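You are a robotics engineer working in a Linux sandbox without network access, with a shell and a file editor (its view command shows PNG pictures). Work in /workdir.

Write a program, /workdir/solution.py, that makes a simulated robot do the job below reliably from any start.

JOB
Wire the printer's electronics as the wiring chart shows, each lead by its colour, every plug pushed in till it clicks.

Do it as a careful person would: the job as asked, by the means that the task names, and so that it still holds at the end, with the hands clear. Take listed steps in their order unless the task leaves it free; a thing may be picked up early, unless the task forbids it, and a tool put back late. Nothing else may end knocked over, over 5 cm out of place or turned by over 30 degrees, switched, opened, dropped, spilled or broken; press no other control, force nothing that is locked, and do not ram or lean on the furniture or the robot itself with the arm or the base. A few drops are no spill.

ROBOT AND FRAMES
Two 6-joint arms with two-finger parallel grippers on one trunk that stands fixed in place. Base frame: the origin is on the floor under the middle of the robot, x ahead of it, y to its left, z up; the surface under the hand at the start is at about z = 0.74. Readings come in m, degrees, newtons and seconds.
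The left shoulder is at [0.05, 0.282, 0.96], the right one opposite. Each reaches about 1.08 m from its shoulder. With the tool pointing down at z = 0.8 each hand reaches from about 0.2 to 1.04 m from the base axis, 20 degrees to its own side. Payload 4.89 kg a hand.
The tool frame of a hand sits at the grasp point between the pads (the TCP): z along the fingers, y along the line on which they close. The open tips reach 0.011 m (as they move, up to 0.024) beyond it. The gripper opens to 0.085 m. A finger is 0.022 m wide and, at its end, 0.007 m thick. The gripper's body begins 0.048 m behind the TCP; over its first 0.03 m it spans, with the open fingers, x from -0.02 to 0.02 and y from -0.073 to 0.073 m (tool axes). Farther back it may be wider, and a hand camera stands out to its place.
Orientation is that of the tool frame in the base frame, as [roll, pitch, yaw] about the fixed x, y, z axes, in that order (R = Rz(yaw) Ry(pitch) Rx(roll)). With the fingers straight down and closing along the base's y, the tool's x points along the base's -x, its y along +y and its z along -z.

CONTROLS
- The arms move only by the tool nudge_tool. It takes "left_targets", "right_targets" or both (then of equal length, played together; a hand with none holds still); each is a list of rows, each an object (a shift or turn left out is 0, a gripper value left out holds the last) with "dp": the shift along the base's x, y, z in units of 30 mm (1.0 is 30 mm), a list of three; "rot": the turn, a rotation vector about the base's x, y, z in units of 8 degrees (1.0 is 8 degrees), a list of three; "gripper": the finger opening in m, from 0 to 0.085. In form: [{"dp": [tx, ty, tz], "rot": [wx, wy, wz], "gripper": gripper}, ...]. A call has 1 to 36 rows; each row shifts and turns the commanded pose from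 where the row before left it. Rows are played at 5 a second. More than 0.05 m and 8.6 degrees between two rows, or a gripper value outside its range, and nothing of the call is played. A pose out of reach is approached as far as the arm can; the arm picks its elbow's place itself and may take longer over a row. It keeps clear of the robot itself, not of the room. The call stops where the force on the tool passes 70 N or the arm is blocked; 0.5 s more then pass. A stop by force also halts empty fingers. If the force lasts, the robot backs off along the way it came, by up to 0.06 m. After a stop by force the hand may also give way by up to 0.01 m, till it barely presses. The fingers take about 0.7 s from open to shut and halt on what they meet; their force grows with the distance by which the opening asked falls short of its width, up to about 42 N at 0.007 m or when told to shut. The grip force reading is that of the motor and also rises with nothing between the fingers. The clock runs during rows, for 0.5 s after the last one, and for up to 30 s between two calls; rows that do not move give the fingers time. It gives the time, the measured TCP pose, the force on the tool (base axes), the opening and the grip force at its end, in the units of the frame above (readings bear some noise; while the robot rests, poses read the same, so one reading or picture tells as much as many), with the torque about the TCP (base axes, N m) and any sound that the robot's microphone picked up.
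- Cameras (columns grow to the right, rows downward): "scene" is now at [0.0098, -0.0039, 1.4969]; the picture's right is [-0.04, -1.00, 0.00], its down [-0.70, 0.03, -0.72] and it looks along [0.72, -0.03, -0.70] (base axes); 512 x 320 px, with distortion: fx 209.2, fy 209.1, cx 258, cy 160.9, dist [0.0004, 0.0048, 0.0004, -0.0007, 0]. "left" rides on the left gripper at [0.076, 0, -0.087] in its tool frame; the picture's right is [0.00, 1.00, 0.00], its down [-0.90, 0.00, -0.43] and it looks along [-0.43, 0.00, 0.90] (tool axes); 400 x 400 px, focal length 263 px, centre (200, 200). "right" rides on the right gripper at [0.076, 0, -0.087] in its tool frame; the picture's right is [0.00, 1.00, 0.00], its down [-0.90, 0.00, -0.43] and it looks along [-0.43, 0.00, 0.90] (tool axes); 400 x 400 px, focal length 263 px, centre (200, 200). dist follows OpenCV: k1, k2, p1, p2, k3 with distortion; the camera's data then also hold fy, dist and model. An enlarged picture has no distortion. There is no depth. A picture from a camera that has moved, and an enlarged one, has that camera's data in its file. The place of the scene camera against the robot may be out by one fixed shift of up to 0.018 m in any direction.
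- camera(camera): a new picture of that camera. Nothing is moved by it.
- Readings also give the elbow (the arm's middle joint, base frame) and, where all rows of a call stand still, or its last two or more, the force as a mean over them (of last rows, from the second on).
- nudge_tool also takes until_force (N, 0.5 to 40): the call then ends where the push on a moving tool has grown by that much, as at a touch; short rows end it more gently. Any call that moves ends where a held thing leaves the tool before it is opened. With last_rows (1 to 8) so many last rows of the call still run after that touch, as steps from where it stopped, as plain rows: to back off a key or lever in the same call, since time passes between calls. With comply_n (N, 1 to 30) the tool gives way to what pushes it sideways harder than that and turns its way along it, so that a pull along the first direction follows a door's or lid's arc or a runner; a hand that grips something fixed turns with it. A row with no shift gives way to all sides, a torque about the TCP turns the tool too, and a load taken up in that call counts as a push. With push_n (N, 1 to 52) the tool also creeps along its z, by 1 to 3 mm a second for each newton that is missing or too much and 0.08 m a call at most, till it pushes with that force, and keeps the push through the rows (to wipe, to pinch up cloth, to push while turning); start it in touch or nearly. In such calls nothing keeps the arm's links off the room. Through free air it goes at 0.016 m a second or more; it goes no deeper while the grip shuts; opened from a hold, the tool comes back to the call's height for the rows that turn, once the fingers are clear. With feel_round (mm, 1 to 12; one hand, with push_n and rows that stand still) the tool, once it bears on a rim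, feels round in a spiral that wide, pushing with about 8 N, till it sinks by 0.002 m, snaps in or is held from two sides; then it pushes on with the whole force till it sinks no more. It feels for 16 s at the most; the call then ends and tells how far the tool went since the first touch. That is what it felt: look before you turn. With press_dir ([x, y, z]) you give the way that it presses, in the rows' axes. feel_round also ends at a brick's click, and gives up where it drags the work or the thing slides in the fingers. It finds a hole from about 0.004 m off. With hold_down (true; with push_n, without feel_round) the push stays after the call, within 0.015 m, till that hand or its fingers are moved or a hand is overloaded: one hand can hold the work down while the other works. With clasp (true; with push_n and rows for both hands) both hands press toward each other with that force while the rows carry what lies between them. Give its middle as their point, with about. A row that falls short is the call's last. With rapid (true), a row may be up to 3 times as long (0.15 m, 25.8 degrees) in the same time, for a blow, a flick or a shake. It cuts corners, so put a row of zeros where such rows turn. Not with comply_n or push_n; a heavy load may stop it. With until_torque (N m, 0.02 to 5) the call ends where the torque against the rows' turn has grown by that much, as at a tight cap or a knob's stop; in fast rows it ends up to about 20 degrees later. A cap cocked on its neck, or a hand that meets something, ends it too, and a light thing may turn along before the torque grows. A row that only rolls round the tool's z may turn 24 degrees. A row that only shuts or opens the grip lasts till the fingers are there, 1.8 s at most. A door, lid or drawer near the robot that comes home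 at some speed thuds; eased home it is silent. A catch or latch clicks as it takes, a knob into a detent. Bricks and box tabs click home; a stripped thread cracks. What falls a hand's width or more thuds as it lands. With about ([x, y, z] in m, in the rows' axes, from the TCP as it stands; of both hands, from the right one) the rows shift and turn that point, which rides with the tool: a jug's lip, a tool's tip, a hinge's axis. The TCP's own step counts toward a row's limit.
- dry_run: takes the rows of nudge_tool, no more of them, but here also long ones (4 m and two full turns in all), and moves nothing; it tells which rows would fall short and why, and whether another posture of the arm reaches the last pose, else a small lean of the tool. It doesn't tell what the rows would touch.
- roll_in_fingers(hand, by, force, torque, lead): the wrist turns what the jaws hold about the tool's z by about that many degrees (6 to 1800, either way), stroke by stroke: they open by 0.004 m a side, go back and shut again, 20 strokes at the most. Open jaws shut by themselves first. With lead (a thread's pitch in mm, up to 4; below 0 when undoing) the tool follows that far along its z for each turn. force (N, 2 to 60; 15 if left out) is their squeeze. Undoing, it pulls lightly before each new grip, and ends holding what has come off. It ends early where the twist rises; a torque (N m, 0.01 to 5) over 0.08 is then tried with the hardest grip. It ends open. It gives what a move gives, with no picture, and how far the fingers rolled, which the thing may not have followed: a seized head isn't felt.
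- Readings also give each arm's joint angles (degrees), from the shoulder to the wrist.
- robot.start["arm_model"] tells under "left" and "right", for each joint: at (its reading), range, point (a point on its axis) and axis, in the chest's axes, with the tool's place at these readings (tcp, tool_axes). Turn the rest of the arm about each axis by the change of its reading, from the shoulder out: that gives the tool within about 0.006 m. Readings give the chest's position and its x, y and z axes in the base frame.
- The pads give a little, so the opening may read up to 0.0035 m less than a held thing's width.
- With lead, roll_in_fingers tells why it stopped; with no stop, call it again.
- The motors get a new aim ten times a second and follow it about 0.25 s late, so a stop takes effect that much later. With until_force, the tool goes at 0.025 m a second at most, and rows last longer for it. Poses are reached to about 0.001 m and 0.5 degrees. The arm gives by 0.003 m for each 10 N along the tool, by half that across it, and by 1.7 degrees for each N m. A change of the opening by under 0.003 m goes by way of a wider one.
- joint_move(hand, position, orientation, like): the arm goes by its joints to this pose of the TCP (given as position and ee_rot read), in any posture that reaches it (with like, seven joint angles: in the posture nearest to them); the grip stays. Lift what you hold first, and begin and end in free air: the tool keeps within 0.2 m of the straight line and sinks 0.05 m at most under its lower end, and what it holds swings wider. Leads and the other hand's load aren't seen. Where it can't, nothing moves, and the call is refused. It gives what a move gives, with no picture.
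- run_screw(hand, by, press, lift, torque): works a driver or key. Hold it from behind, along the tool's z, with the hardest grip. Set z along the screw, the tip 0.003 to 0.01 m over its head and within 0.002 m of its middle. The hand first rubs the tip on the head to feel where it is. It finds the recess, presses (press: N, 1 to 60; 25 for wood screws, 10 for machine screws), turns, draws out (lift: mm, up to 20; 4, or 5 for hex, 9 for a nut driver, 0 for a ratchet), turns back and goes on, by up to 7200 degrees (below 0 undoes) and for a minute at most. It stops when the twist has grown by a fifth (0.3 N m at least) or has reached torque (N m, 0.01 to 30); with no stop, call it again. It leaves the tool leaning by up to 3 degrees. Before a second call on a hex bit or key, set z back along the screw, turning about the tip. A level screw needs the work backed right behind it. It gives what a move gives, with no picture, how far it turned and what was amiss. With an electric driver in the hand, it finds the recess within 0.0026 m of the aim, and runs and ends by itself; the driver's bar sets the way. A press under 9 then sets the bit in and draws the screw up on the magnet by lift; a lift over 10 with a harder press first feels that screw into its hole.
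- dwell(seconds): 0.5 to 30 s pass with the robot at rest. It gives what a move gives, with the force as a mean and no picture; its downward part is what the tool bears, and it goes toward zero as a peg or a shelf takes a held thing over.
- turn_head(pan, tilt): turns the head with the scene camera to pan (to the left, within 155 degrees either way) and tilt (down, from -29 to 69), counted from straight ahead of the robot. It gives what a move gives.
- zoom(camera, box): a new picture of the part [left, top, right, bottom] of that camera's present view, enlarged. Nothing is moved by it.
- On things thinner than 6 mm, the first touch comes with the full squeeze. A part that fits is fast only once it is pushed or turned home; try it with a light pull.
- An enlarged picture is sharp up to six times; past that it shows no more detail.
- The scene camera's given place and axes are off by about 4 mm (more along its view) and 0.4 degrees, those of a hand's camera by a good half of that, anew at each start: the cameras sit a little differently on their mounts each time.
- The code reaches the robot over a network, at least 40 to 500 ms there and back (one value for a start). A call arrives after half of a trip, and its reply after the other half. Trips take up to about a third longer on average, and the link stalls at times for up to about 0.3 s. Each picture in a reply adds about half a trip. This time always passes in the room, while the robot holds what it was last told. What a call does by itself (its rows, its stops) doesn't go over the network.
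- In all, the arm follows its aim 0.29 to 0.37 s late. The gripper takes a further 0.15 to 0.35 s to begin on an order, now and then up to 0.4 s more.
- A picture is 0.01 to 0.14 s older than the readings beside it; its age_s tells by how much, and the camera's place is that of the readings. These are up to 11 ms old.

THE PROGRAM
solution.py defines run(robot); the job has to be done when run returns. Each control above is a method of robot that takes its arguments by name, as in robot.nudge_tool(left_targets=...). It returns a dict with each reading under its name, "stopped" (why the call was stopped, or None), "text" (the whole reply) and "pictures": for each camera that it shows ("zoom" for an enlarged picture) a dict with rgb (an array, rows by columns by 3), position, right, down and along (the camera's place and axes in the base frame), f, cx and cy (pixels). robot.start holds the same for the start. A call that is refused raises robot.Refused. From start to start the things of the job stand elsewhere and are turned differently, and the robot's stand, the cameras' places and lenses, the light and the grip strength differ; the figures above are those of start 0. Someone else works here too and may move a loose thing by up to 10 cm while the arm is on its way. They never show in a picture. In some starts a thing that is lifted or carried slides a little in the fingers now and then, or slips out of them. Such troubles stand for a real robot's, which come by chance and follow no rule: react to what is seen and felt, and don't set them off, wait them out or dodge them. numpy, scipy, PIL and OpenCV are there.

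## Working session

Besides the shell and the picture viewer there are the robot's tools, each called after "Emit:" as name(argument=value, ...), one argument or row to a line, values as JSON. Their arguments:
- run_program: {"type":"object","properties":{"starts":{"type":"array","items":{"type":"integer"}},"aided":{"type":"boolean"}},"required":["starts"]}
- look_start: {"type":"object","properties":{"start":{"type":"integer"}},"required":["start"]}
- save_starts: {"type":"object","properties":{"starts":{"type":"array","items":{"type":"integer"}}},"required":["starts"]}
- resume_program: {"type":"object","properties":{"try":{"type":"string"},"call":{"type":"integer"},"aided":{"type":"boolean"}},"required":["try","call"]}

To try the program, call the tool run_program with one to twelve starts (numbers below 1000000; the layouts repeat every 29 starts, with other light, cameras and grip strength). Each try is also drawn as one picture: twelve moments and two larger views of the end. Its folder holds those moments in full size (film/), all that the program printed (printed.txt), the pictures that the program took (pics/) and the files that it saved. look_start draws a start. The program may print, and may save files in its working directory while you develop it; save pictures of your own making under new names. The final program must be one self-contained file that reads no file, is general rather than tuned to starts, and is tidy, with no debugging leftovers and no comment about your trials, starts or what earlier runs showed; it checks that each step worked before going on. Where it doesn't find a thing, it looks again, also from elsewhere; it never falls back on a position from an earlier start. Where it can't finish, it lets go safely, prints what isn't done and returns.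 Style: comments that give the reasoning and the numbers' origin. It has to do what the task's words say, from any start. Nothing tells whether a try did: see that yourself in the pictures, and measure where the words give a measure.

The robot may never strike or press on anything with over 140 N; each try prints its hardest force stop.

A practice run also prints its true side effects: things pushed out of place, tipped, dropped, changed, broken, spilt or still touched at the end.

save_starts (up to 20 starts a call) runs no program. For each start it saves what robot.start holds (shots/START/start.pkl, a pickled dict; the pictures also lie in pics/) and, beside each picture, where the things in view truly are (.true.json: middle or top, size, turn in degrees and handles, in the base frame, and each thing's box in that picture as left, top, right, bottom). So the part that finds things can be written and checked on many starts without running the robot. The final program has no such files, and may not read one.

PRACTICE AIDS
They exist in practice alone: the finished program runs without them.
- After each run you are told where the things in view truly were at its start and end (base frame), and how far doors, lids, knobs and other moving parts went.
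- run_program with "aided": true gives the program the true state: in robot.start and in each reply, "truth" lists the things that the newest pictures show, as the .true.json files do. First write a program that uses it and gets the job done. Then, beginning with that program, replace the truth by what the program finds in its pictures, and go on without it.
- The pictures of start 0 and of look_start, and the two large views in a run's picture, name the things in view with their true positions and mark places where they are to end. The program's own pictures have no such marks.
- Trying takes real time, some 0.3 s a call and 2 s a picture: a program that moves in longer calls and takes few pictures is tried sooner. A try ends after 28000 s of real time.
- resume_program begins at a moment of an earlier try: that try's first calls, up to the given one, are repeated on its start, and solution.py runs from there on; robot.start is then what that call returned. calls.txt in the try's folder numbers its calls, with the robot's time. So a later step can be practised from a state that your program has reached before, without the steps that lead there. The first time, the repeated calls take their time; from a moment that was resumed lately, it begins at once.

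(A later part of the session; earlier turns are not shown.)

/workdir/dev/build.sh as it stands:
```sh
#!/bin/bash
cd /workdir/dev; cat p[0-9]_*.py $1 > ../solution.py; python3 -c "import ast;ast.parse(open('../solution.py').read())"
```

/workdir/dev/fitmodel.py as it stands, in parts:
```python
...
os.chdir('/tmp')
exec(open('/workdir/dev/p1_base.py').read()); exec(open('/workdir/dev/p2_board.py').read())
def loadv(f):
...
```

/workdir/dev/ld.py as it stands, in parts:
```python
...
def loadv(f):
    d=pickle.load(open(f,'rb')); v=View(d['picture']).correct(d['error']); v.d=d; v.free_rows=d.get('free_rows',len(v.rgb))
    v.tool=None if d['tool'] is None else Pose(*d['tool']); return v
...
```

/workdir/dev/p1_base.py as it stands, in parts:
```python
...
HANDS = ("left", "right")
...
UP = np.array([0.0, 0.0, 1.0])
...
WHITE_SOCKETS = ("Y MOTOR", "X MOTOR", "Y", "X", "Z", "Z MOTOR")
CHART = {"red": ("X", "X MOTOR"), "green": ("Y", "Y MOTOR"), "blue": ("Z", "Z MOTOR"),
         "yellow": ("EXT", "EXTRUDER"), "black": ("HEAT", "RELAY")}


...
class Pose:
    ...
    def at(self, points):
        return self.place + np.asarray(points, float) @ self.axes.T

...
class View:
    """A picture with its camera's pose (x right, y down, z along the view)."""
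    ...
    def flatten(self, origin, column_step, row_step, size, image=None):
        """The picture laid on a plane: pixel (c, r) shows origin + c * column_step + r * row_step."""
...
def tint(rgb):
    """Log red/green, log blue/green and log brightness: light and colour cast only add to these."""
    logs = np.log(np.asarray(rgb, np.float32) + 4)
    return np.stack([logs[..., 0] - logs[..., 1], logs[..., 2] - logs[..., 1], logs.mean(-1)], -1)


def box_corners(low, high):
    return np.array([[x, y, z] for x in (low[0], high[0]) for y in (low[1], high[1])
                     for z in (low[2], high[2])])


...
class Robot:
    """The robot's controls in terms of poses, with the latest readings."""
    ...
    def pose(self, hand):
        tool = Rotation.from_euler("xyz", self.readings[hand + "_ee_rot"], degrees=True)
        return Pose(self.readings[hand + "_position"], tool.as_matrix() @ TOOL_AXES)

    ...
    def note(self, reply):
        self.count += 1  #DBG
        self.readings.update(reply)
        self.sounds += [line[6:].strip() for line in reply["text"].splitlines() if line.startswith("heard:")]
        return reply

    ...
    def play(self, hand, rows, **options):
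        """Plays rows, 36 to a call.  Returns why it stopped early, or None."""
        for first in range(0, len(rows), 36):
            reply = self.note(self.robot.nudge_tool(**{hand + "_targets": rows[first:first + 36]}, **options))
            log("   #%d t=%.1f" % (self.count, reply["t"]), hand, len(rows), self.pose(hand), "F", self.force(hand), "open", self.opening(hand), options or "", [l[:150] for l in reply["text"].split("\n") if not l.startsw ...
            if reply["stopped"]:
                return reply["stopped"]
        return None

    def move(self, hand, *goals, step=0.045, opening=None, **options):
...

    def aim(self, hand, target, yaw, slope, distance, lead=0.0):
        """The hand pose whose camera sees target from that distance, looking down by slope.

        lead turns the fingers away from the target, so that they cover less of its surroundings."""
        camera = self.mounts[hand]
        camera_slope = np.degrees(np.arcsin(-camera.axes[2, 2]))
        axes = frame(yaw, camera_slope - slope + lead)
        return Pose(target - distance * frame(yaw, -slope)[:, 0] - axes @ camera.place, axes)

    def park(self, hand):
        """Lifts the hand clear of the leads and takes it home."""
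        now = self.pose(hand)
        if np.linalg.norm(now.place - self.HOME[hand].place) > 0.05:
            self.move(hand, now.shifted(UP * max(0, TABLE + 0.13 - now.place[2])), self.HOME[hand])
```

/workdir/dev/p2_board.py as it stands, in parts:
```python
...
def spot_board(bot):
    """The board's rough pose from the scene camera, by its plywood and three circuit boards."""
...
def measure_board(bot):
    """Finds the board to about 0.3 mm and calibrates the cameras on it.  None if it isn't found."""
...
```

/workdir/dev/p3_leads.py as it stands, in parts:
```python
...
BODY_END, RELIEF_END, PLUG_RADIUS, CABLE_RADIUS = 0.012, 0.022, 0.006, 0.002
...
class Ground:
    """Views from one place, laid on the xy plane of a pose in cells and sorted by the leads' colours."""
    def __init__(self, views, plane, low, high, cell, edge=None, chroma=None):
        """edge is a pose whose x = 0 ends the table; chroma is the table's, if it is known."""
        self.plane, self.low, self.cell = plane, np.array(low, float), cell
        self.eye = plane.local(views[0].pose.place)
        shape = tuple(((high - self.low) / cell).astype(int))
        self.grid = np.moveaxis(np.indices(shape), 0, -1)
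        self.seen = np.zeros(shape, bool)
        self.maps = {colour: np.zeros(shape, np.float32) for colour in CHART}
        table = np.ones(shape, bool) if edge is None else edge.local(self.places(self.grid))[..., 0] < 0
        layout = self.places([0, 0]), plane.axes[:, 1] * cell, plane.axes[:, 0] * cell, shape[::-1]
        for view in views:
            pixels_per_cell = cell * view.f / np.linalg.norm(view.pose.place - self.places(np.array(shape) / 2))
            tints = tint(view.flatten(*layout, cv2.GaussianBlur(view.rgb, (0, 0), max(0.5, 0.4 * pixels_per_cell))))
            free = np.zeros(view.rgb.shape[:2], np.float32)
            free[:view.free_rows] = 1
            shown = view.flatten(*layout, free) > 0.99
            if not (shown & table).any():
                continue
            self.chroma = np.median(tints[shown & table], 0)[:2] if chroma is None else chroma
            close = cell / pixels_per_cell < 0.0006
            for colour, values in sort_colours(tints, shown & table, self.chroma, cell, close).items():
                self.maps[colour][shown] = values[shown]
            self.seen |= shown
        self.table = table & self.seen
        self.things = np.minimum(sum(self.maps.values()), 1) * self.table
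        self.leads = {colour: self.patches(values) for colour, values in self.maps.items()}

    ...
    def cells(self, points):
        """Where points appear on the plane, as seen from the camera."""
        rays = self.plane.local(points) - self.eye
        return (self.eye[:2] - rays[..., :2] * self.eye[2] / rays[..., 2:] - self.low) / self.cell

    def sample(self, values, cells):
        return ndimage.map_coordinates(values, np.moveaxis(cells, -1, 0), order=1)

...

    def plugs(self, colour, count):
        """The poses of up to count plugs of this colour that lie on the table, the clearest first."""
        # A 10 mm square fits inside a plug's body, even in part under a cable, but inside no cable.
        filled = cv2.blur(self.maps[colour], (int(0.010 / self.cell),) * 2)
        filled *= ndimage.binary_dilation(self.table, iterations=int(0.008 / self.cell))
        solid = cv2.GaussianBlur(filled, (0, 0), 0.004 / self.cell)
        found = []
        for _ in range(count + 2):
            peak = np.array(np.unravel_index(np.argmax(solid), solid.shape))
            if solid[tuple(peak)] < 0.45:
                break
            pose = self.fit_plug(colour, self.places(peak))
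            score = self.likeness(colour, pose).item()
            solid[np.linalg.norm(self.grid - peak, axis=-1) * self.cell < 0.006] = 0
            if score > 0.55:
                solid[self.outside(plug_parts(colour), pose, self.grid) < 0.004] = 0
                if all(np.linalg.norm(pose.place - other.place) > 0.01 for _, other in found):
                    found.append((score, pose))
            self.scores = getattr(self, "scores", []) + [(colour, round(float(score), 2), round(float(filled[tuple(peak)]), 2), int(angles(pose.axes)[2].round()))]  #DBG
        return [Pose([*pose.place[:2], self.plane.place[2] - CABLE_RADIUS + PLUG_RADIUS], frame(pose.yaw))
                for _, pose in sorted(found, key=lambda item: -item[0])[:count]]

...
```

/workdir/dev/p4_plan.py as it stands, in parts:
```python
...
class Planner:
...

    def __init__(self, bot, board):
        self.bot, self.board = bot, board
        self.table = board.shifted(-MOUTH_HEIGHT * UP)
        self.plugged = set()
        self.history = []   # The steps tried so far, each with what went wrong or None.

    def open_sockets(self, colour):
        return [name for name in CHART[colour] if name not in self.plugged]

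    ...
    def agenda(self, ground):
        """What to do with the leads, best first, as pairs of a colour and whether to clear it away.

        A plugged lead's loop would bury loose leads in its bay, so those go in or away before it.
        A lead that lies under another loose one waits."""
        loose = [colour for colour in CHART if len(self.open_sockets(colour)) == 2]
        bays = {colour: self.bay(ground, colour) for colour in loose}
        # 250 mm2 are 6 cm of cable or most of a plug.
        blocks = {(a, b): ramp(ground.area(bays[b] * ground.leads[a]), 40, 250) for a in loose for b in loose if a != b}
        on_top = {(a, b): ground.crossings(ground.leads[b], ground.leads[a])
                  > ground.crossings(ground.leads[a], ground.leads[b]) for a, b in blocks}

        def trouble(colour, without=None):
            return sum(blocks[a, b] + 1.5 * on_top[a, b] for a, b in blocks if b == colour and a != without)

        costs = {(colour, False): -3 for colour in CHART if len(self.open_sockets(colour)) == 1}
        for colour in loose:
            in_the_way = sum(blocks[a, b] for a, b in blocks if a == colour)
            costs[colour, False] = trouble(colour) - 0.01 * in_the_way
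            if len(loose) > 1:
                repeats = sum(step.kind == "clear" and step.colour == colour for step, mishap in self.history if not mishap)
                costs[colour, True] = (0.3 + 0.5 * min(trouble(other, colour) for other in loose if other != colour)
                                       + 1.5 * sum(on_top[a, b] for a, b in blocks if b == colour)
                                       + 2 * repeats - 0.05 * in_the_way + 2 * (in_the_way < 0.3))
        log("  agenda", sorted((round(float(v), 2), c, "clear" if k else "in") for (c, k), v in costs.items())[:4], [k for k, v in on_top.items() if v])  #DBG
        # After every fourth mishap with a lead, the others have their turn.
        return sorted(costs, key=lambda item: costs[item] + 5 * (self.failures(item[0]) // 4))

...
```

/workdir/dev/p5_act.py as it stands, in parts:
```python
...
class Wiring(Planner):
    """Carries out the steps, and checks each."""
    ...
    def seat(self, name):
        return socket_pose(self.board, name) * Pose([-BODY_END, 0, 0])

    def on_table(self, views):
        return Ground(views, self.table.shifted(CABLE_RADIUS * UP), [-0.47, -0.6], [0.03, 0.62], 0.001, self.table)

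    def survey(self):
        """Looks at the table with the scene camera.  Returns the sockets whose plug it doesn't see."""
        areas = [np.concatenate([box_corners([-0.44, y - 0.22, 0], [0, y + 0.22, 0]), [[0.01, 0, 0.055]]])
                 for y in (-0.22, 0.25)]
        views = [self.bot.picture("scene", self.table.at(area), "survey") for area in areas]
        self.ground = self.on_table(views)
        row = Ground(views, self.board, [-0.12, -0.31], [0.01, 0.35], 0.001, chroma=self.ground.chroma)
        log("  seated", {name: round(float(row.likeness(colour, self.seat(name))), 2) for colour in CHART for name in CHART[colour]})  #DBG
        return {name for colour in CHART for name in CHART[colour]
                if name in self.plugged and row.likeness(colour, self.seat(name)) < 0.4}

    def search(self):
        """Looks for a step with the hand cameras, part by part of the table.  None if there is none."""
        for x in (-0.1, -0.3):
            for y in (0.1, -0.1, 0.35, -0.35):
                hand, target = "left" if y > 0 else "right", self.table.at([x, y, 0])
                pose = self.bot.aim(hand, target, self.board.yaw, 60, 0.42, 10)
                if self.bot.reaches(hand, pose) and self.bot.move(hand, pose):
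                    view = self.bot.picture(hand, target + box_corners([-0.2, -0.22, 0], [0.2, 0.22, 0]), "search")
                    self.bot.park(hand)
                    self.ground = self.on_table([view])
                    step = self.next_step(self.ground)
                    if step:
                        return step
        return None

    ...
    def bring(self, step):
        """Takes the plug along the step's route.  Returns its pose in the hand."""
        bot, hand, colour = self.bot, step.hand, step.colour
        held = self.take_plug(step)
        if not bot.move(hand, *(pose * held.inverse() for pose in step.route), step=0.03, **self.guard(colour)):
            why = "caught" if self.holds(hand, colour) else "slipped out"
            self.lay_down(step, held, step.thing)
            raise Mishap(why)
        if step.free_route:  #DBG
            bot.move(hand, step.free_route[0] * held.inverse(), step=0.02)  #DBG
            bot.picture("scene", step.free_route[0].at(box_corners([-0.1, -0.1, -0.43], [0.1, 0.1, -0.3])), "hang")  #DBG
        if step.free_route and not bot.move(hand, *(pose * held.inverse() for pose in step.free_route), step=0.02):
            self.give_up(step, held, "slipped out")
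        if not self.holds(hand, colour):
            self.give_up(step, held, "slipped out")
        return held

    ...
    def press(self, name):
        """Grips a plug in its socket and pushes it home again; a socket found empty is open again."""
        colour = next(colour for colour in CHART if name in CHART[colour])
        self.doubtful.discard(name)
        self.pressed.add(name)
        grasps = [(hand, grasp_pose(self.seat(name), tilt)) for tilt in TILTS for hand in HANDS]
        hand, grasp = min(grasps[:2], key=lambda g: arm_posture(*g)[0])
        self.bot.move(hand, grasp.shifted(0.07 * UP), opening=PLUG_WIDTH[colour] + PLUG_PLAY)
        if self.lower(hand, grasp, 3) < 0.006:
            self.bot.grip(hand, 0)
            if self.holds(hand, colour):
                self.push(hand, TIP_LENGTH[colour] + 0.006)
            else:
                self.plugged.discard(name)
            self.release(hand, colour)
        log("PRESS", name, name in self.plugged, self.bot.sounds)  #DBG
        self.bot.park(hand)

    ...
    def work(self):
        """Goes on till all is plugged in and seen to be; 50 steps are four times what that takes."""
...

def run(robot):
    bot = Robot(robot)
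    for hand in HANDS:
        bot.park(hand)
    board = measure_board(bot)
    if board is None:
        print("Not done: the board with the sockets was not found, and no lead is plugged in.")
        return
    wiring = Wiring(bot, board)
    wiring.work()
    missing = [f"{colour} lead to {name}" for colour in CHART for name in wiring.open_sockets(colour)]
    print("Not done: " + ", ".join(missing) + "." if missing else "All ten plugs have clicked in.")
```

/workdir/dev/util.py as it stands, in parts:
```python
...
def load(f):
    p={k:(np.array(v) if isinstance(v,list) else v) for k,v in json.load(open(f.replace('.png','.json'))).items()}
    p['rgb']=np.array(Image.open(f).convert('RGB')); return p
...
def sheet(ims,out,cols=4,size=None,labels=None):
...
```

View /tmp/w/a.png

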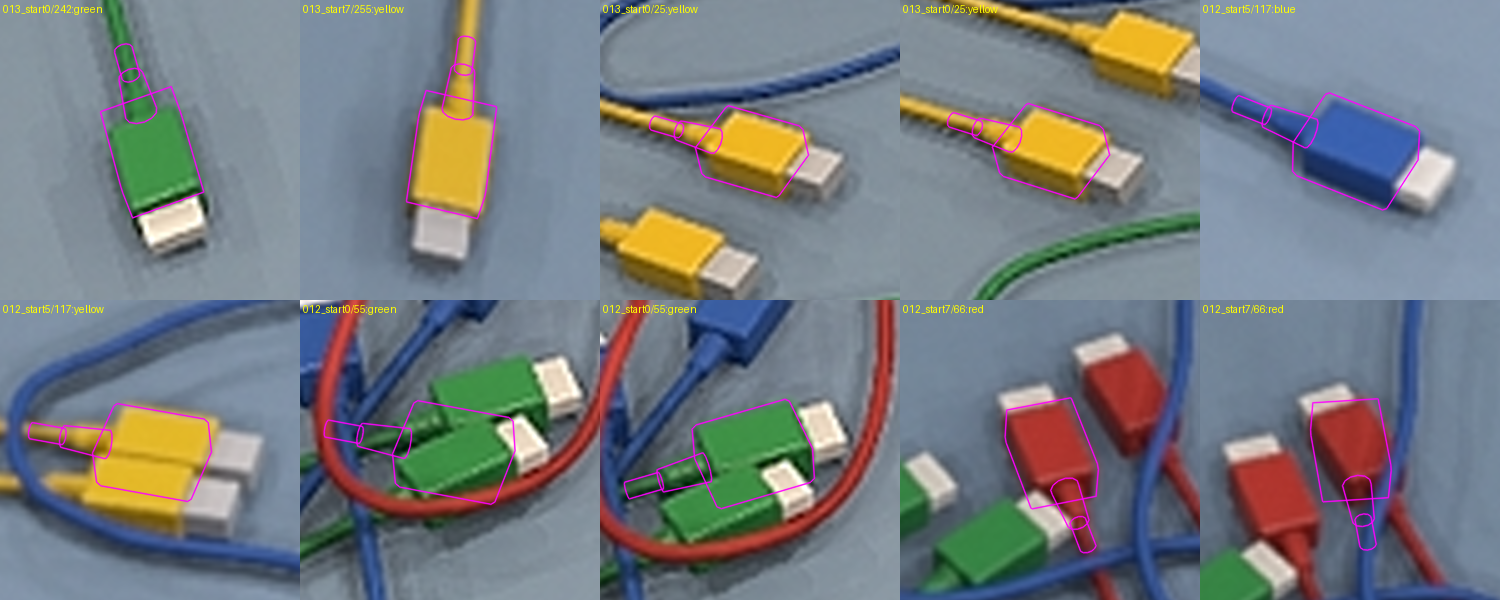

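```bash
cd /workdir/dev; cat > t_chart.py <<'E'
exec(open('/workdir/dev/ld.py').read())
from util import load
class Fake:
    def __init__(s,v): s.v=v
    def picture(s,*a): return s.v
import builtins
log=lambda *a:None
ims=[]
for s in range(1,13):
    v=View(load('/workdir/runs/004_start%d/pics/003_zoom.png'%s))
    board=spot_board(Fake(v))
    if board is None: print(s,None); continue
    cell=0.001
    fl=v.flatten(board.at([0.2,0.3,0.28]),-board.axes[:,1]*cell,-UP*cell,(600,300))
    ims.append(fl)
    if s in(1,2,6):
        t=tint(fl); 
sheet(ims,'/tmp/w/a.png',cols=3)
E
python3 t_chart.py
```

```text
(no output)
```

View /tmp/w/a.png

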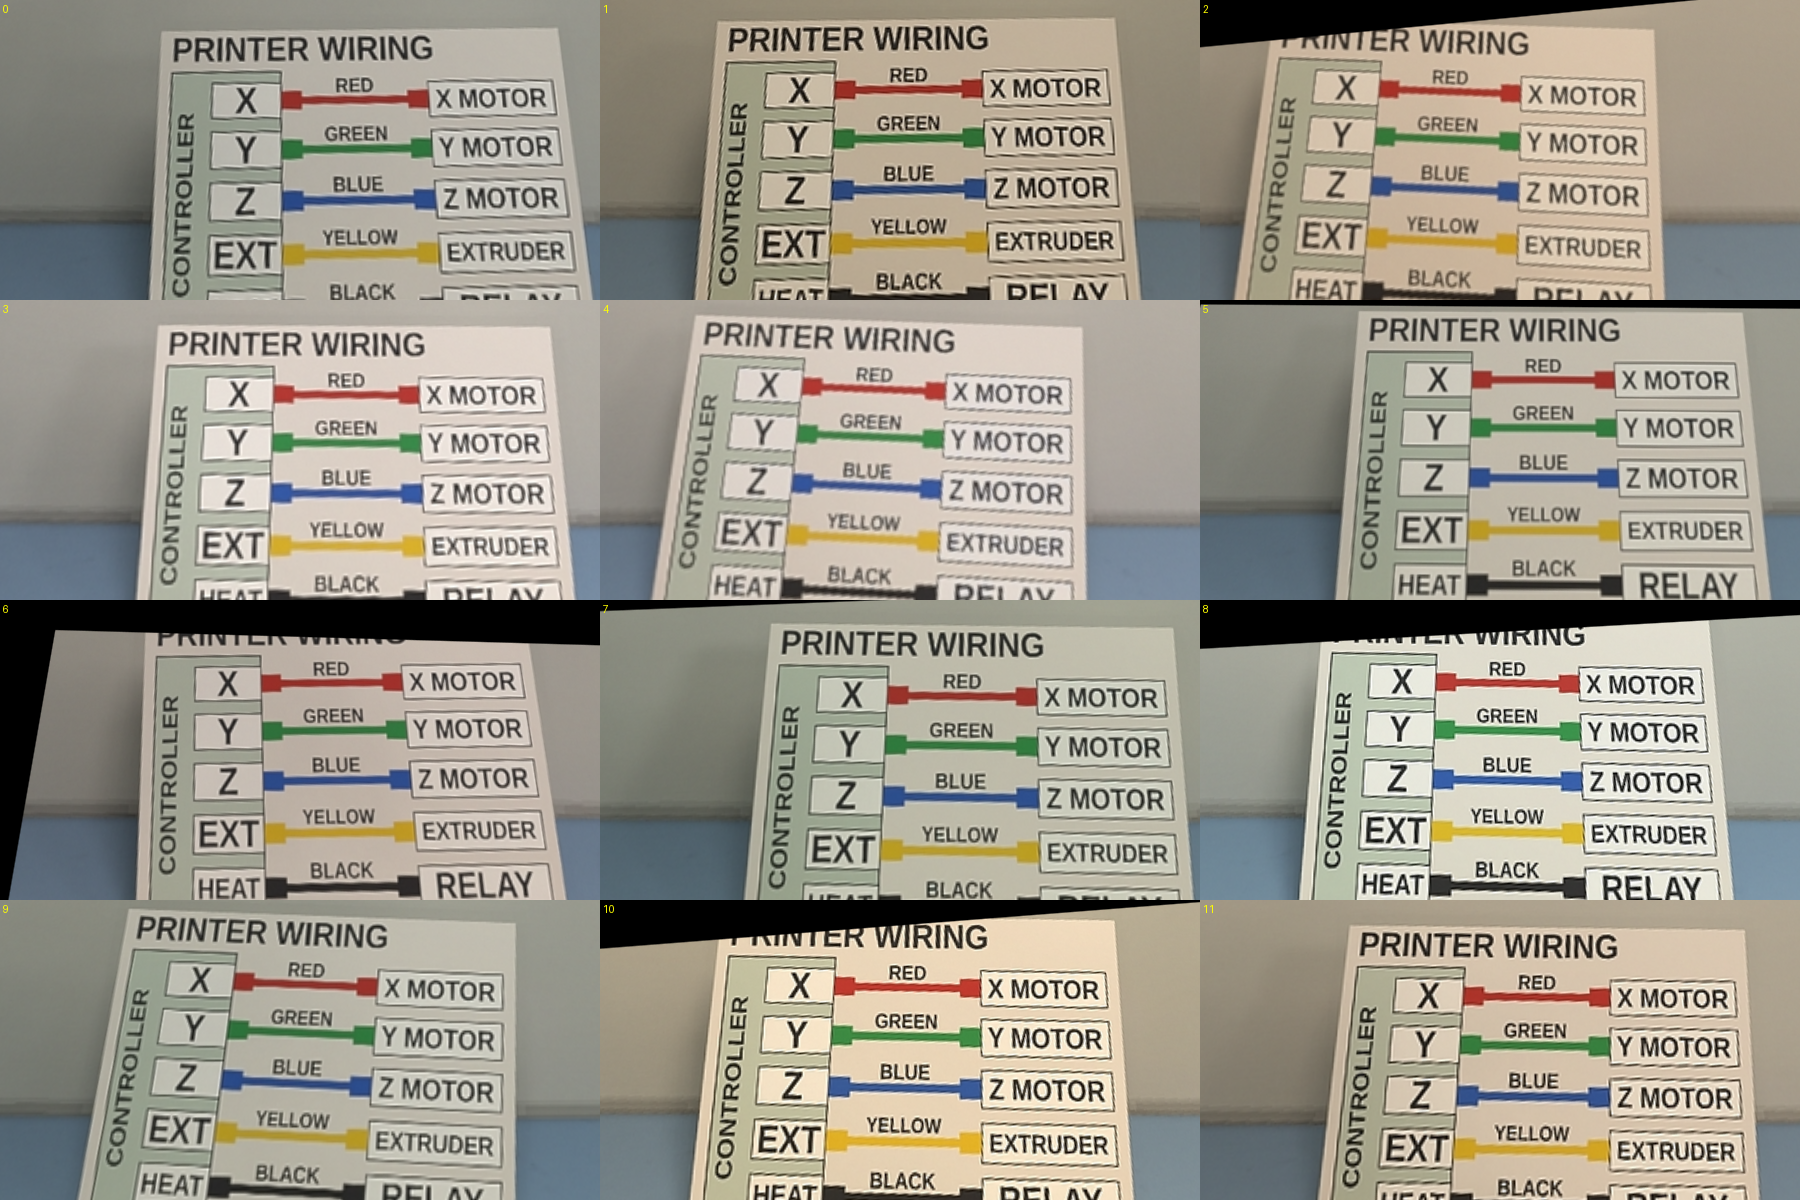

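```bash
cd /workdir/dev; cat > t_chart.py <<'E'
exec(open('/workdir/dev/ld.py').read())
from util import load
class Fake:
    def __init__(s,v): s.v=v
    def picture(s,*a): return s.v
log=lambda *a:None
INK=np.array([[1.1,-0.1,-0.9],[-0.8,-0.4,-0.8],[-0.5,0.7,-0.8],[0.15,-1.3,-0.5],[0,0,-1.4]])
V=[View(load('/workdir/runs/004_start%d/pics/003_zoom.png'%s)) for s in range(1,13)]+[loadv(f) for f in glob.glob('/workdir/runs/013*/v*_board.pkl')]
allc=[]
for v in V:
    board=spot_board(Fake(v))
    cell=0.002
    flat=cv2.blur(tint(v.flatten(board.at([0.2,0.3,0.26]),-board.axes[:,1]*cell,-UP*cell,(300,170))),(35,1))
    contrast=flat[:-8]-flat[8:]
    misfit=np.linalg.norm(contrast[:,:,None]-INK,axis=-1)
    col=np.argmin(misfit.min(0).sum(-1)); rows=misfit[:,col].argmin(0)
    print(col,rows,np.diff(rows)*2,misfit[rows,col,range(5)].round(2)); allc.append(contrast[rows,col])
print(np.mean(allc,0).round(2),np.std(allc,0).round(2))
E
python3 t_chart.py
```

```text
160 [ 40  64  90 117 144] [48 52 54 54] [0.12 0.16 0.08 0.2  0.04]
176 [ 35  59  84 111 139] [48 50 54 56] [0.1  0.12 0.08 0.1  0.04]
140 [ 36  59  85 111 139] [46 52 52 56] [0.12 0.16 0.11 0.2  0.06]
154 [ 37  61  86 113 141] [48 50 54 56] [0.15 0.14 0.13 0.29 0.03]
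151 [ 35  59  84 110 137] [48 50 52 54] [0.18 0.15 0.18 0.36 0.03]
190 [ 30  54  79 105 133] [48 50 52 56] [0.11 0.16 0.08 0.17 0.  ]
183 [ 31  54  80 106 133] [46 52 52 54] [0.09 0.14 0.07 0.12 0.04]
200 [ 38  64  89 116 145] [52 50 54 58] [0.1  0.14 0.07 0.13 0.02]
133 [ 32  55  79 106   7] [  46   48   54 -198] [0.12 0.12 0.09 0.08 0.06]
166 [ 32  56  82 109 136] [48 52 54 54] [0.17 0.15 0.09 0.27 0.02]
134 [ 33  58  84 110 139] [50 52 52 58] [0.09 0.15 0.07 0.06 0.01]
188 [ 38  63  89 115 143] [50 52 52 56] [0.09 0.15 0.08 0.12 0.02]
141 [ 36  60  85 111 139] [48 50 52 56] [0.48 0.4  0.47 0.75 0.36]
151 [ 30  54  79 105 132] [48 50 52 54] [0.46 0.38 0.42 0.73 0.21]
152 [ 34  58  83 109 136] [48 50 52 54] [0.51 0.39 0.46 0.76 0.38]
130 [ 33  58  82 108 133] [50 48 52 50] [0.26 0.26 0.3  0.54 0.07]
[[ 0.91 -0.08 -0.9 ]
 [-0.68 -0.48 -0.84]
 [-0.4   0.57 -0.79]
 [ 0.13 -1.   -0.46]
 [ 0.02 -0.01 -1.35]] [[0.14 0.03 0.07]
 [0.14 0.07 0.06]
 [0.11 0.09 0.06]
 [0.01 0.24 0.07]
 [0.02 0.03 0.13]]
```

```bash
cd /workdir/dev; python3 - <<'E'
s=open('p1_base.py').read()
s=s.replace('''CHART = {"red": ("X", "X MOTOR"), "green": ("Y", "Y MOTOR"), "blue": ("Z", "Z MOTOR"),
         "yellow": ("EXT", "EXTRUDER"), "black": ("HEAT", "RELAY")}
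''','''# The chart's rows from the top; which colour of lead joins each pair is read from it.
CHART_ROWS = (("X", "X MOTOR"), ("Y", "Y MOTOR"), ("Z", "Z MOTOR"), ("EXT", "EXTRUDER"), ("HEAT", "RELAY"))
COLOURS = ("red", "green", "blue", "yellow", "black")
''')
s=s.replace('''            reply = self.note(self.robot.nudge_tool(**{hand + "_targets": rows[first:first + 36]}, **options))
''','''            try:
                reply = self.note(self.robot.nudge_tool(**{hand + "_targets": rows[first:first + 36]}, **options))
            except self.robot.Refused as refusal:
                log("   REFUSED", refusal)  #DBG
                return str(refusal)
''')
s=s.replace('''    def aim(self''','''    def turn_head(self, pan, tilt):
        self.note(self.robot.turn_head(pan=pan, tilt=tilt))
        self.whole["scene"] = View(self.note(self.robot.camera(camera="scene"))["pictures"]["scene"])

    def aim(self''')
open('p1_base.py','w').write(s)

s=open('p2_board.py').read()
s+='''

def read_chart(bot, board):
    """The pair of sockets for each colour of lead, from the bars on the chart.  None if it can't be read."""
    # Each bar's tint less that of the paper 16 mm below it, in the order of COLOURS.
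    inks = np.array([[0.9, -0.1, -0.9], [-0.7, -0.5, -0.85], [-0.4, 0.55, -0.8], [0.15, -1.0, -0.45], [0, 0, -1.35]])
    view = bot.picture("scene", board.at(box_corners([0.2, -0.25, -0.08], [0.2, 0.25, 0.26])), "chart")
    # Laid on an upright plane 0.2 m behind the mouths, the bars are 100 mm long and 52 mm apart.
    cell = 0.002
    flat = view.flatten(board.at([0.2, 0.25, 0.26]), -board.axes[:, 1] * cell, -UP * cell, (250, 170))
    flat = cv2.blur(tint(flat), (35, 1))
    misfit = np.linalg.norm((flat[:-8] - flat[8:])[:, :, None] - inks, axis=-1)
    misfit = ndimage.minimum_filter1d(misfit, 9, axis=0)
    bars = np.stack([misfit[26 * row:len(misfit) - 26 * (4 - row)] for row in range(5)], 2).reshape(-1, 5, 5)
    bars = bars[np.argmin(bars.min(2).sum(1))]
    chart = {COLOURS[ink]: pair for ink, pair in zip(bars.argmin(1), CHART_ROWS)}
    log("chart", chart, bars.min(1))  #DBG
    return chart if len(chart) == len(COLOURS) and bars.min(1).max() < 0.7 else None
'''
open('p2_board.py','w').write(s)

s=open('p3_leads.py').read()
s=s.replace("for colour in CHART}","for colour in COLOURS}")
s=s.replace('''    def plugs(self, colour, count):''','''    def shows_plug(self, colour, pose):
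        """Whether the rear of a plug shows at this pose; a dark socket alone fills half of that line."""
        line = pose.at(np.linspace([-RELIEF_END, 0, 0], [-0.006, 0, 0], 10))
        return self.sample(self.maps[colour], self.cells(line)).mean() > 0.75

    def plugs(self, colour, count):''')
open('p3_leads.py','w').write(s)

s=open('p4_plan.py').read()
s=s.replace("def __init__(self, bot, board):\n        self.bot, self.board = bot, board","def __init__(self, bot, board, chart):\n        self.bot, self.board, self.chart = bot, board, chart")
s=s.replace("CHART[","self.chart[").replace("in CHART if","in COLOURS if")
open('p4_plan.py','w').write(s)

s=open('p5_act.py').read()
s=s.replace("def __init__(self, bot, board):\n        super().__init__(bot, board)","def __init__(self, bot, board, chart):\n        super().__init__(bot, board, chart)\n        self.colours = {name: colour for colour, pair in chart.items() for name in pair}")
a=s.index("        areas = [np.concatenate"); b=s.index("    def search(")
s=s[:a]+'''        areas = [np.concatenate([box_corners([-0.44, y - 0.22, 0], [0, y + 0.22, 0]), [[0, y - 0.1, 0.06], [0, y + 0.1, 0.06]]])
                 for y in (-0.22, 0.25)]
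        views = [self.bot.picture("scene", self.table.at(area), "survey") for area in areas]
        self.ground = self.on_table(views)
        row = Ground(views, self.board, [-0.12, -0.31], [0.01, 0.35], 0.001, chroma=self.ground.chroma)
        return {name for name in self.plugged if not row.shows_plug(self.colours[name], self.seat(name))}

'''+s[b:]
s=s.replace("colour = next(colour for colour in CHART if name in CHART[colour])","colour = self.colours[name]")
a=s.index("        if step.free_route:  #DBG"); b=s.index("        if step.free_route and not")
s=s[:a]+s[b:]
a=s.index("def run(robot):")
s=s[:a]+'''def run(robot):
    bot = Robot(robot)
    for hand in HANDS:
        bot.park(hand)
    # Where the board or the chart isn't made out, the head looks again in other directions.
    for pan in (None, 0, 20, -20):
        if pan is not None:
            bot.turn_head(pan, 42)
        board = measure_board(bot)
        chart = board and read_chart(bot, board)
        if chart:
            break
    else:
        print("Not done: the sockets or the chart could not be made out, and no lead is plugged in.")
        return
    wiring = Wiring(bot, board, chart)
    wiring.work()
    missing = [f"{colour} lead to {name}" for colour in COLOURS for name in wiring.open_sockets(colour)]
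    print("Not done: " + ", ".join(missing) + "." if missing else "All ten plugs have clicked in.")
'''
open('p5_act.py','w').write(s)
E
grep -n "CHART\b" p*.py; echo 'CHART=dict(zip(COLOURS,CHART_ROWS))' >> ld.py
cat > t_chart.py <<'E'
exec(open('/workdir/dev/ld.py').read())
from util import load
class Fake:
    def __init__(s,v): s.v=v
    def picture(s,*a): return s.v
log=lambda *a: a[0]=='chart' and print(list(a[1]),a[2].round(2))
V=[View(load('/workdir/runs/004_start%d/pics/003_zoom.png'%s)) for s in range(1,13)]+[loadv(f) for f in glob.glob('/workdir/runs/013*/v*_board.pkl')]
for v in V:
    board=spot_board(Fake(v)); print(read_chart(Fake(v),board)==CHART)
E
python3 t_chart.py; ./build.sh
```

```text
['red', 'green', 'blue', 'yellow', 'black'] [0.04 0.05 0.02 0.03 0.04]
True
['red', 'green', 'blue', 'yellow', 'black'] [0.05 0.05 0.05 0.1  0.06]
True
['black', 'red', 'green', 'blue', 'yellow'] [0.08 0.05 0.02 0.04 0.02]
False
['red', 'green', 'blue', 'yellow', 'black'] [0.04 0.03 0.05 0.02 0.06]
True
['red', 'green', 'blue', 'yellow', 'black'] [0.04 0.01 0.03 0.06 0.03]
True
['red', 'green', 'blue', 'yellow', 'black'] [0.04 0.03 0.04 0.04 0.05]
True
['red', 'green', 'blue', 'yellow', 'black'] [0.07 0.04 0.05 0.03 0.03]
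True
['red', 'green', 'blue', 'yellow', 'black'] [0.05 0.08 0.02 0.03 0.03]
True
['red', 'green', 'blue', 'yellow', 'black'] [0.05 0.06 0.07 0.02 0.05]
True
['red', 'green', 'blue', 'yellow', 'black'] [0.04 0.05 0.03 0.03 0.01]
True
['red', 'green', 'blue', 'yellow', 'black'] [0.04 0.02 0.04 0.03 0.05]
True
['red', 'green', 'blue', 'yellow', 'black'] [0.09 0.02 0.03 0.03 0.03]
True
['red', 'green', 'blue', 'yellow', 'black'] [0.3  0.34 0.31 0.45 0.31]
True
['red', 'green', 'blue', 'yellow', 'black'] [0.27 0.32 0.25 0.42 0.18]
True
['red', 'green', 'blue', 'yellow', 'black'] [0.32 0.36 0.3  0.46 0.33]
True
['red', 'green', 'blue', 'yellow', 'black'] [0.13 0.13 0.18 0.24 0.06]
True
```

```bash
cd /workdir/dev; python3 - <<'E'
s=open('p2_board.py').read()
s=s.replace('''    bars = bars[np.argmin(bars.min(2).sum(1))]
''','''    # The three motor leads have like plugs; the yellow and the black one fit only their own sockets.
    kinds = np.array([0, 0, 0, 1, 2])
    bars[:, kinds[:, None] != kinds] = np.inf
    bars = bars[np.argmin(bars.min(2).sum(1))]
''')
open('p2_board.py','w').write(s)
E
python3 t_chart.py | grep -c True; ./build.sh
```

```text
16
```

Emit:
run_program(
  starts=[1,2,14,19,17,4,6,8],
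  aided=true,
)

```text
start 1: the program ran to its end; ended at 1435 s after 580 calls; force stops 0; side effects: none; picture: runs/014_start1/film.png
truly, at the start (base frame, m): red lead middle [0.824, -0.159, 0.743]; red plug middle [0.817, -0.044, 0.746], turned -7.0 degrees; red plug middle [0.857, -0.049, 0.746], turned -7.0 degrees; green lead middle [0.686, 0.089, 0.743]; green plug middle [0.657, -0.021, 0.746], turned 175.0 degrees; green plug middle [0.697, -0.025, 0.746], turned 175.0 degrees; blue lead middle [0.789, 0.15, 0.743]; blue plug middle [0.748, 0.043, 0.746], turned 169.0 degrees; blue plug middle [0.787, 0.036, 0.746], turned 169.0 degrees; yellow lead middle [0.561, 0.197, 0.743]; yellow plug middle [0.592, 0.085, 0.746], turned -154.0 degrees; yellow plug middle [0.628, 0.102, 0.746], turned -154.0 degrees; black lead middle [0.668, -0.273, 0.743]; black plug middle [0.679, -0.158, 0.746], turned -15.0 degrees; black plug middle [0.717, -0.169, 0.746], turned -15.0 degrees
truly, at the end (base frame, m): red lead middle [0.758, 0.066, 0.762]; red plug middle [0.862, 0.15, 0.784], turned -90.0 degrees; red plug middle [0.862, -0.02, 0.784], turned -90.0 degrees; green lead middle [0.792, 0.153, 0.762]; green plug middle [0.862, 0.02, 0.784], turned -90.0 degrees; blue lead middle [0.761, -0.145, 0.774]; blue plug middle [0.862, -0.1, 0.784], turned -90.0 degrees; blue plug middle [0.862, -0.19, 0.784], turned -90.0 degrees; yellow lead middle [0.702, -0.091, 0.758]; yellow plug middle [0.603, -0.204, 0.75], turned 177.0 degrees; yellow plug middle [0.86, -0.061, 0.784], turned -88.0 degrees; black lead middle [0.761, 0.133, 0.772]
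Not done: yellow lead to EXTRUDER.

start 2: the program ran to its end; ended at 1087 s after 518 calls; force stops 1, the hardest at 70 N; side effects: none; picture: runs/014_start2/film.png
truly, at the start (base frame, m): red lead middle [0.786, -0.164, 0.743]; red plug middle [0.739, -0.06, 0.746], turned 17.0 degrees; red plug middle [0.777, -0.049, 0.746], turned 17.0 degrees; green lead middle [0.614, 0.127, 0.743]; green plug middle [0.603, 0.013, 0.746], turned -176.0 degrees; green plug middle [0.643, 0.016, 0.746], turned -175.0 degrees; blue lead middle [0.647, 0.164, 0.743]; blue plug middle [0.694, 0.06, 0.746], turned -147.0 degrees; blue plug middle [0.726, 0.082, 0.746], turned -145.0 degrees; yellow lead middle [0.513, 0.222, 0.743]; yellow plug middle [0.533, 0.107, 0.746], turned -160.0 degrees; yellow plug middle [0.571, 0.121, 0.746], turned -160.0 degrees; black lead middle [0.594, -0.279, 0.743]; black plug middle [0.638, -0.172, 0.746], turned -33.0 degrees; black plug middle [0.672, -0.194, 0.746], turned -33.0 degrees
truly, at the end (base frame, m): red lead middle [0.786, -0.164, 0.743]; red plug middle [0.739, -0.06, 0.746], turned 17.0 degrees; red plug middle [0.777, -0.049, 0.746], turned 17.0 degrees; green lead middle [0.723, 0.199, 0.765]; green plug middle [0.812, 0.329, 0.784], turned 92.0 degrees; green plug middle [0.812, 0.07, 0.784], turned 88.0 degrees; blue lead middle [0.596, -0.046, 0.743]; blue plug middle [0.436, -0.03, 0.746], turned 90.0 degrees; blue plug middle [0.693, -0.175, 0.746], turned -131.0 degrees; yellow lead middle [0.637, 0.095, 0.743]; yellow plug middle [0.531, 0.249, 0.746], turned 33.0 degrees; yellow plug middle [0.649, -0.091, 0.746], turned 179.0 degrees; black lead middle [0.652, 0.202, 0.754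]; black plug middle [0.48, 0.302, 0.746], turned 56.0 degrees
Not done: red lead to X, red lead to X MOTOR, blue lead to Z, blue lead to Z MOTOR, yellow lead to EXT, yellow lead to EXTRUDER, black lead to RELAY.

start 14: the program ran to its end; ended at 768 s after 281 calls; force stops 0; side effects: none; picture: runs/014_start14/film.png
truly, at the start (base frame, m): red lead middle [0.725, -0.032, 0.743]; red plug middle [0.718, 0.083, 0.746], turned -7.0 degrees; red plug middle [0.758, 0.078, 0.746], turned -7.0 degrees; green lead middle [0.618, 0.212, 0.743]; green plug middle [0.592, 0.102, 0.746], turned 174.0 degrees; green plug middle [0.632, 0.095, 0.746], turned 178.0 degrees; blue lead middle [0.682, 0.308, 0.743]; blue plug middle [0.741, 0.211, 0.746], turned -142.0 degrees; blue plug middle [0.756, 0.224, 0.746], turned -145.0 degrees; yellow lead middle [0.654, 0.457, 0.743]; yellow plug middle [0.693, 0.348, 0.746], turned -151.0 degrees; yellow plug middle [0.727, 0.367, 0.746], turned -151.0 degrees; black lead middle [0.595, -0.157, 0.743]; black plug middle [0.589, -0.042, 0.746], turned -7.0 degrees; black plug middle [0.629, -0.047, 0.746], turned -7.0 degrees
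truly, at the end (base frame, m): red lead middle [0.708, 0.164, 0.762]; red plug middle [0.812, 0.25, 0.784], turned -90.0 degrees; red plug middle [0.812, 0.08, 0.784], turned -90.0 degrees; green lead middle [0.729, 0.244, 0.769]; green plug middle [0.812, 0.38, 0.784], turned -89.0 degrees; green plug middle [0.812, 0.12, 0.784], turned 90.0 degrees; blue lead middle [0.703, -0.047, 0.762]; blue plug middle [0.812, -0.09, 0.784], turned -90.0 degrees; blue plug middle [0.812, 0.0, 0.784], turned -90.0 degrees; yellow lead middle [0.715, -0.068, 0.762]; yellow plug middle [0.813, -0.175, 0.784], turned -90.0 degrees; yellow plug middle [0.813, 0.04, 0.784], turned -90.0 degrees; black lead middle [0.716, 0.238, 0.771]; black plug middle [0.813, 0.16, 0.784], turned -90.0 degrees; black plug middle [0.813, 0.315, 0.783], turned -90.0 degrees
All ten plugs have clicked in.

start 19: the program ran to its end; ended at 711 s after 281 calls; force stops 0; side effects: none; picture: runs/014_start19/film.png
truly, at the start (base frame, m): red lead middle [0.738, -0.028, 0.743]; red plug middle [0.773, 0.082, 0.746], turned -33.0 degrees; red plug middle [0.807, 0.06, 0.746], turned -33.0 degrees; green lead middle [0.738, 0.119, 0.743]; green plug middle [0.683, 0.018, 0.746], turned 161.0 degrees; green plug middle [0.721, 0.005, 0.746], turned 161.0 degrees; blue lead middle [0.825, 0.282, 0.743]; blue plug middle [0.79, 0.173, 0.746], turned 172.0 degrees; blue plug middle [0.829, 0.168, 0.746], turned 172.0 degrees; yellow lead middle [0.738, 0.377, 0.743]; yellow plug middle [0.664, 0.288, 0.746], turned 150.0 degrees; yellow plug middle [0.698, 0.268, 0.746], turned 150.0 degrees; black lead middle [0.697, -0.178, 0.743]; black plug middle [0.624, -0.089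, 0.746], turned 29.0 degrees; black plug middle [0.659, -0.07, 0.746], turned 29.0 degrees
truly, at the end (base frame, m): red lead middle [0.784, 0.161, 0.761]; red plug middle [0.862, 0.25, 0.784], turned -90.0 degrees; red plug middle [0.862, 0.08, 0.784], turned -90.0 degrees; green lead middle [0.784, 0.247, 0.768]; green plug middle [0.862, 0.38, 0.784], turned -90.0 degrees; green plug middle [0.862, 0.12, 0.784], turned -90.0 degrees; blue lead middle [0.762, -0.052, 0.762]; blue plug middle [0.862, 0.0, 0.784], turned -90.0 degrees; blue plug middle [0.862, -0.09, 0.784], turned -90.0 degrees; yellow lead middle [0.765, -0.067, 0.762]; yellow plug middle [0.863, -0.175, 0.784], turned -90.0 degrees; yellow plug middle [0.863, 0.039, 0.785], turned -90.0 degrees; black lead middle [0.778, 0.227, 0.764]; black plug middle [0.863, 0.16, 0.784], turned -90.0 degrees; black plug middle [0.863, 0.315, 0.784], turned -90.0 degrees
All ten plugs have clicked in.

start 17: the program ran to its end; ended at 1020 s after 410 calls; force stops 0; side effects: none; picture: runs/014_start17/film.png
truly, at the start (base frame, m): red lead middle [0.755, -0.036, 0.743]; red plug middle [0.723, 0.063, 0.746], turned 28.0 degrees; red plug middle [0.758, 0.082, 0.746], turned 28.0 degrees; green lead middle [0.626, 0.085, 0.743]; green plug middle [0.551, -0.001, 0.746], turned 149.0 degrees; green plug middle [0.585, -0.022, 0.746], turned 149.0 degrees; blue lead middle [0.724, 0.28, 0.743]; blue plug middle [0.689, 0.173, 0.746], turned 174.0 degrees; blue plug middle [0.725, 0.165, 0.746], turned 170.0 degrees; yellow lead middle [0.631, 0.434, 0.743]; yellow plug middle [0.589, 0.326, 0.746], turned 169.0 degrees; yellow plug middle [0.628, 0.318, 0.746],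 turned 169.0 degrees; black lead middle [0.645, -0.332, 0.743]; black plug middle [0.681, -0.222, 0.746], turned -28.0 degrees; black plug middle [0.716, -0.241, 0.746], turned -28.0 degrees
truly, at the end (base frame, m): red lead middle [0.672, 0.18, 0.765]; red plug middle [0.762, 0.08, 0.784], turned -90.0 degrees; red plug middle [0.762, 0.25, 0.784], turned -90.0 degrees; green lead middle [0.672, 0.238, 0.765]; green plug middle [0.762, 0.12, 0.784], turned -90.0 degrees; green plug middle [0.761, 0.378, 0.784], turned -85.0 degrees; blue lead middle [0.659, -0.033, 0.775]; blue plug middle [0.762, 0.0, 0.784], turned -90.0 degrees; blue plug middle [0.762, -0.09, 0.784], turned -90.0 degrees; yellow lead middle [0.665, -0.067, 0.762]; yellow plug middle [0.763, -0.175, 0.784], turned -90.0 degrees; yellow plug middle [0.763, 0.04, 0.784], turned -90.0 degrees; black lead middle [0.699, 0.273, 0.766]; black plug middle [0.761, 0.161, 0.784], turned -93.0 degrees; black plug middle [0.763, 0.315, 0.784], turned -89.0 degrees
All ten plugs have clicked in.

start 4: the program ran to its end; ended at 673 s after 239 calls; force stops 0; side effects: none; picture: runs/014_start4/film.png
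truly, at the start (base frame, m): red lead middle [0.839, -0.189, 0.743]; red plug middle [0.788, -0.093, 0.746], turned 30.0 degrees; red plug middle [0.822, -0.072, 0.746], turned 30.0 degrees; green lead middle [0.754, 0.068, 0.743]; green plug middle [0.696, -0.028, 0.746], turned 151.0 degrees; green plug middle [0.731, -0.047, 0.746], turned 151.0 degrees; blue lead middle [0.816, 0.143, 0.743]; blue plug middle [0.789, 0.032, 0.746], turned 176.0 degrees; blue plug middle [0.829, 0.029, 0.746], turned 176.0 degrees; yellow lead middle [0.774, 0.295, 0.743]; yellow plug middle [0.692, 0.214, 0.746], turned 145.0 degrees; yellow plug middle [0.724, 0.191, 0.746], turned 145.0 degrees; black lead middle [0.615, -0.227, 0.743]; black plug middle [0.626, -0.112, 0.746], turned -16.0 degrees; black plug middle [0.664, -0.123, 0.746], turned -16.0 degrees
truly, at the end (base frame, m): red lead middle [0.831, 0.155, 0.762]; red plug middle [0.862, 0.03, 0.784], turned -90.0 degrees; red plug middle [0.862, 0.2, 0.784], turned -90.0 degrees; green lead middle [0.774, 0.198, 0.762]; green plug middle [0.862, 0.07, 0.784], turned -90.0 degrees; green plug middle [0.862, 0.33, 0.783], turned -90.0 degrees; blue lead middle [0.754, -0.1, 0.761]; blue plug middle [0.862, -0.14, 0.784], turned -90.0 degrees; blue plug middle [0.862, -0.05, 0.784], turned -90.0 degrees; yellow lead middle [0.783, -0.123, 0.762]; yellow plug middle [0.863, -0.01, 0.784], turned -90.0 degrees; yellow plug middle [0.863, -0.225, 0.784], turned -90.0 degrees; black lead middle [0.787, 0.167, 0.765]; black plug middle [0.863, 0.11, 0.784], turned -90.0 degrees; black plug middle [0.863, 0.265, 0.784], turned -90.0 degrees
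All ten plugs have clicked in.

start 6: the program ran to its end; ended at 854 s after 304 calls; force stops 0; side effects: none; picture: runs/014_start6/film.png
truly, at the start (base frame, m): red lead middle [0.752, -0.08, 0.743]; red plug middle [0.723, 0.026, 0.746], turned 16.0 degrees; red plug middle [0.761, 0.037, 0.746], turned 16.0 degrees; green lead middle [0.593, 0.143, 0.744]; green plug middle [0.565, 0.035, 0.746], turned 176.0 degrees; green plug middle [0.604, 0.026, 0.746], turned 176.0 degrees; blue lead middle [0.703, 0.236, 0.743]; blue plug middle [0.723, 0.123, 0.746], turned -160.0 degrees; blue plug middle [0.761, 0.137, 0.746], turned -160.0 degrees; yellow lead middle [0.544, 0.187, 0.744]; yellow plug middle [0.476, 0.091, 0.746], turned 154.0 degrees; yellow plug middle [0.513, 0.077, 0.746], turned 156.0 degrees; black lead middle [0.463, -0.191, 0.743]; black plug middle [0.483, -0.077, 0.746], turned -20.0 degrees; black plug middle [0.521, -0.091, 0.746], turned -20.0 degrees
truly, at the end (base frame, m): red lead middle [0.677, 0.132, 0.765]; red plug middle [0.762, 0.03, 0.785], turned -90.0 degrees; red plug middle [0.762, 0.2, 0.784], turned -90.0 degrees; green lead middle [0.675, 0.202, 0.762]; green plug middle [0.761, 0.07, 0.786], turned -91.0 degrees; green plug middle [0.762, 0.33, 0.784], turned -90.0 degrees; blue lead middle [0.671, -0.112, 0.776]; blue plug middle [0.762, -0.05, 0.783], turned -90.0 degrees; blue plug middle [0.762, -0.14, 0.784], turned -90.0 degrees; yellow lead middle [0.665, -0.12, 0.765]; yellow plug middle [0.764, -0.01, 0.784], turned 90.0 degrees; yellow plug middle [0.763, -0.225, 0.784], turned 90.0 degrees; black lead middle [0.672, 0.183, 0.767]; black plug middle [0.763, 0.11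, 0.784], turned -90.0 degrees; black plug middle [0.762, 0.265, 0.783], turned -89.0 degrees
All ten plugs have clicked in.

start 8: the program ran to its end; ended at 821 s after 332 calls; force stops 0; side effects: none; picture: runs/014_start8/film.png
truly, at the start (base frame, m): red lead middle [0.768, -0.111, 0.743]; red plug middle [0.782, 0.003, 0.746], turned -17.0 degrees; red plug middle [0.82, -0.009, 0.746], turned -17.0 degrees; green lead middle [0.682, 0.152, 0.743]; green plug middle [0.648, 0.085, 0.746], turned 164.0 degrees; green plug middle [0.687, 0.074, 0.746], turned 164.0 degrees; blue lead middle [0.852, 0.253, 0.743]; blue plug middle [0.823, 0.147, 0.746], turned 164.0 degrees; blue plug middle [0.862, 0.137, 0.746], turned 164.0 degrees; yellow lead middle [0.718, 0.322, 0.743]; yellow plug middle [0.675, 0.214, 0.746], turned 168.0 degrees; yellow plug middle [0.714, 0.206, 0.746], turned 168.0 degrees; black lead middle [0.617, -0.141, 0.743]; black plug middle [0.608, -0.026, 0.746], turned -5.0 degrees; black plug middle [0.648, -0.03, 0.746], turned -5.0 degrees
truly, at the end (base frame, m): red lead middle [0.758, 0.167, 0.762]; red plug middle [0.862, 0.25, 0.784], turned -90.0 degrees; red plug middle [0.862, 0.08, 0.784], turned -90.0 degrees; green lead middle [0.8, 0.255, 0.761]; green plug middle [0.862, 0.38, 0.785], turned -90.0 degrees; green plug middle [0.862, 0.12, 0.784], turned -90.0 degrees; blue lead middle [0.784, -0.01, 0.764]; blue plug middle [0.862, 0.0, 0.784], turned 90.0 degrees; blue plug middle [0.862, -0.09, 0.784], turned -90.0 degrees; yellow lead middle [0.81, -0.092, 0.768]; yellow plug middle [0.863, -0.175, 0.784], turned 90.0 degrees; yellow plug middle [0.863, 0.04, 0.784], turned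 90.0 degrees; black lead middle [0.757, 0.237, 0.761]; black plug middle [0.863, 0.315, 0.784], turned -90.0 degrees; black plug middle [0.863, 0.16, 0.784], turned -90.0 degrees
All ten plugs have clicked in.
```

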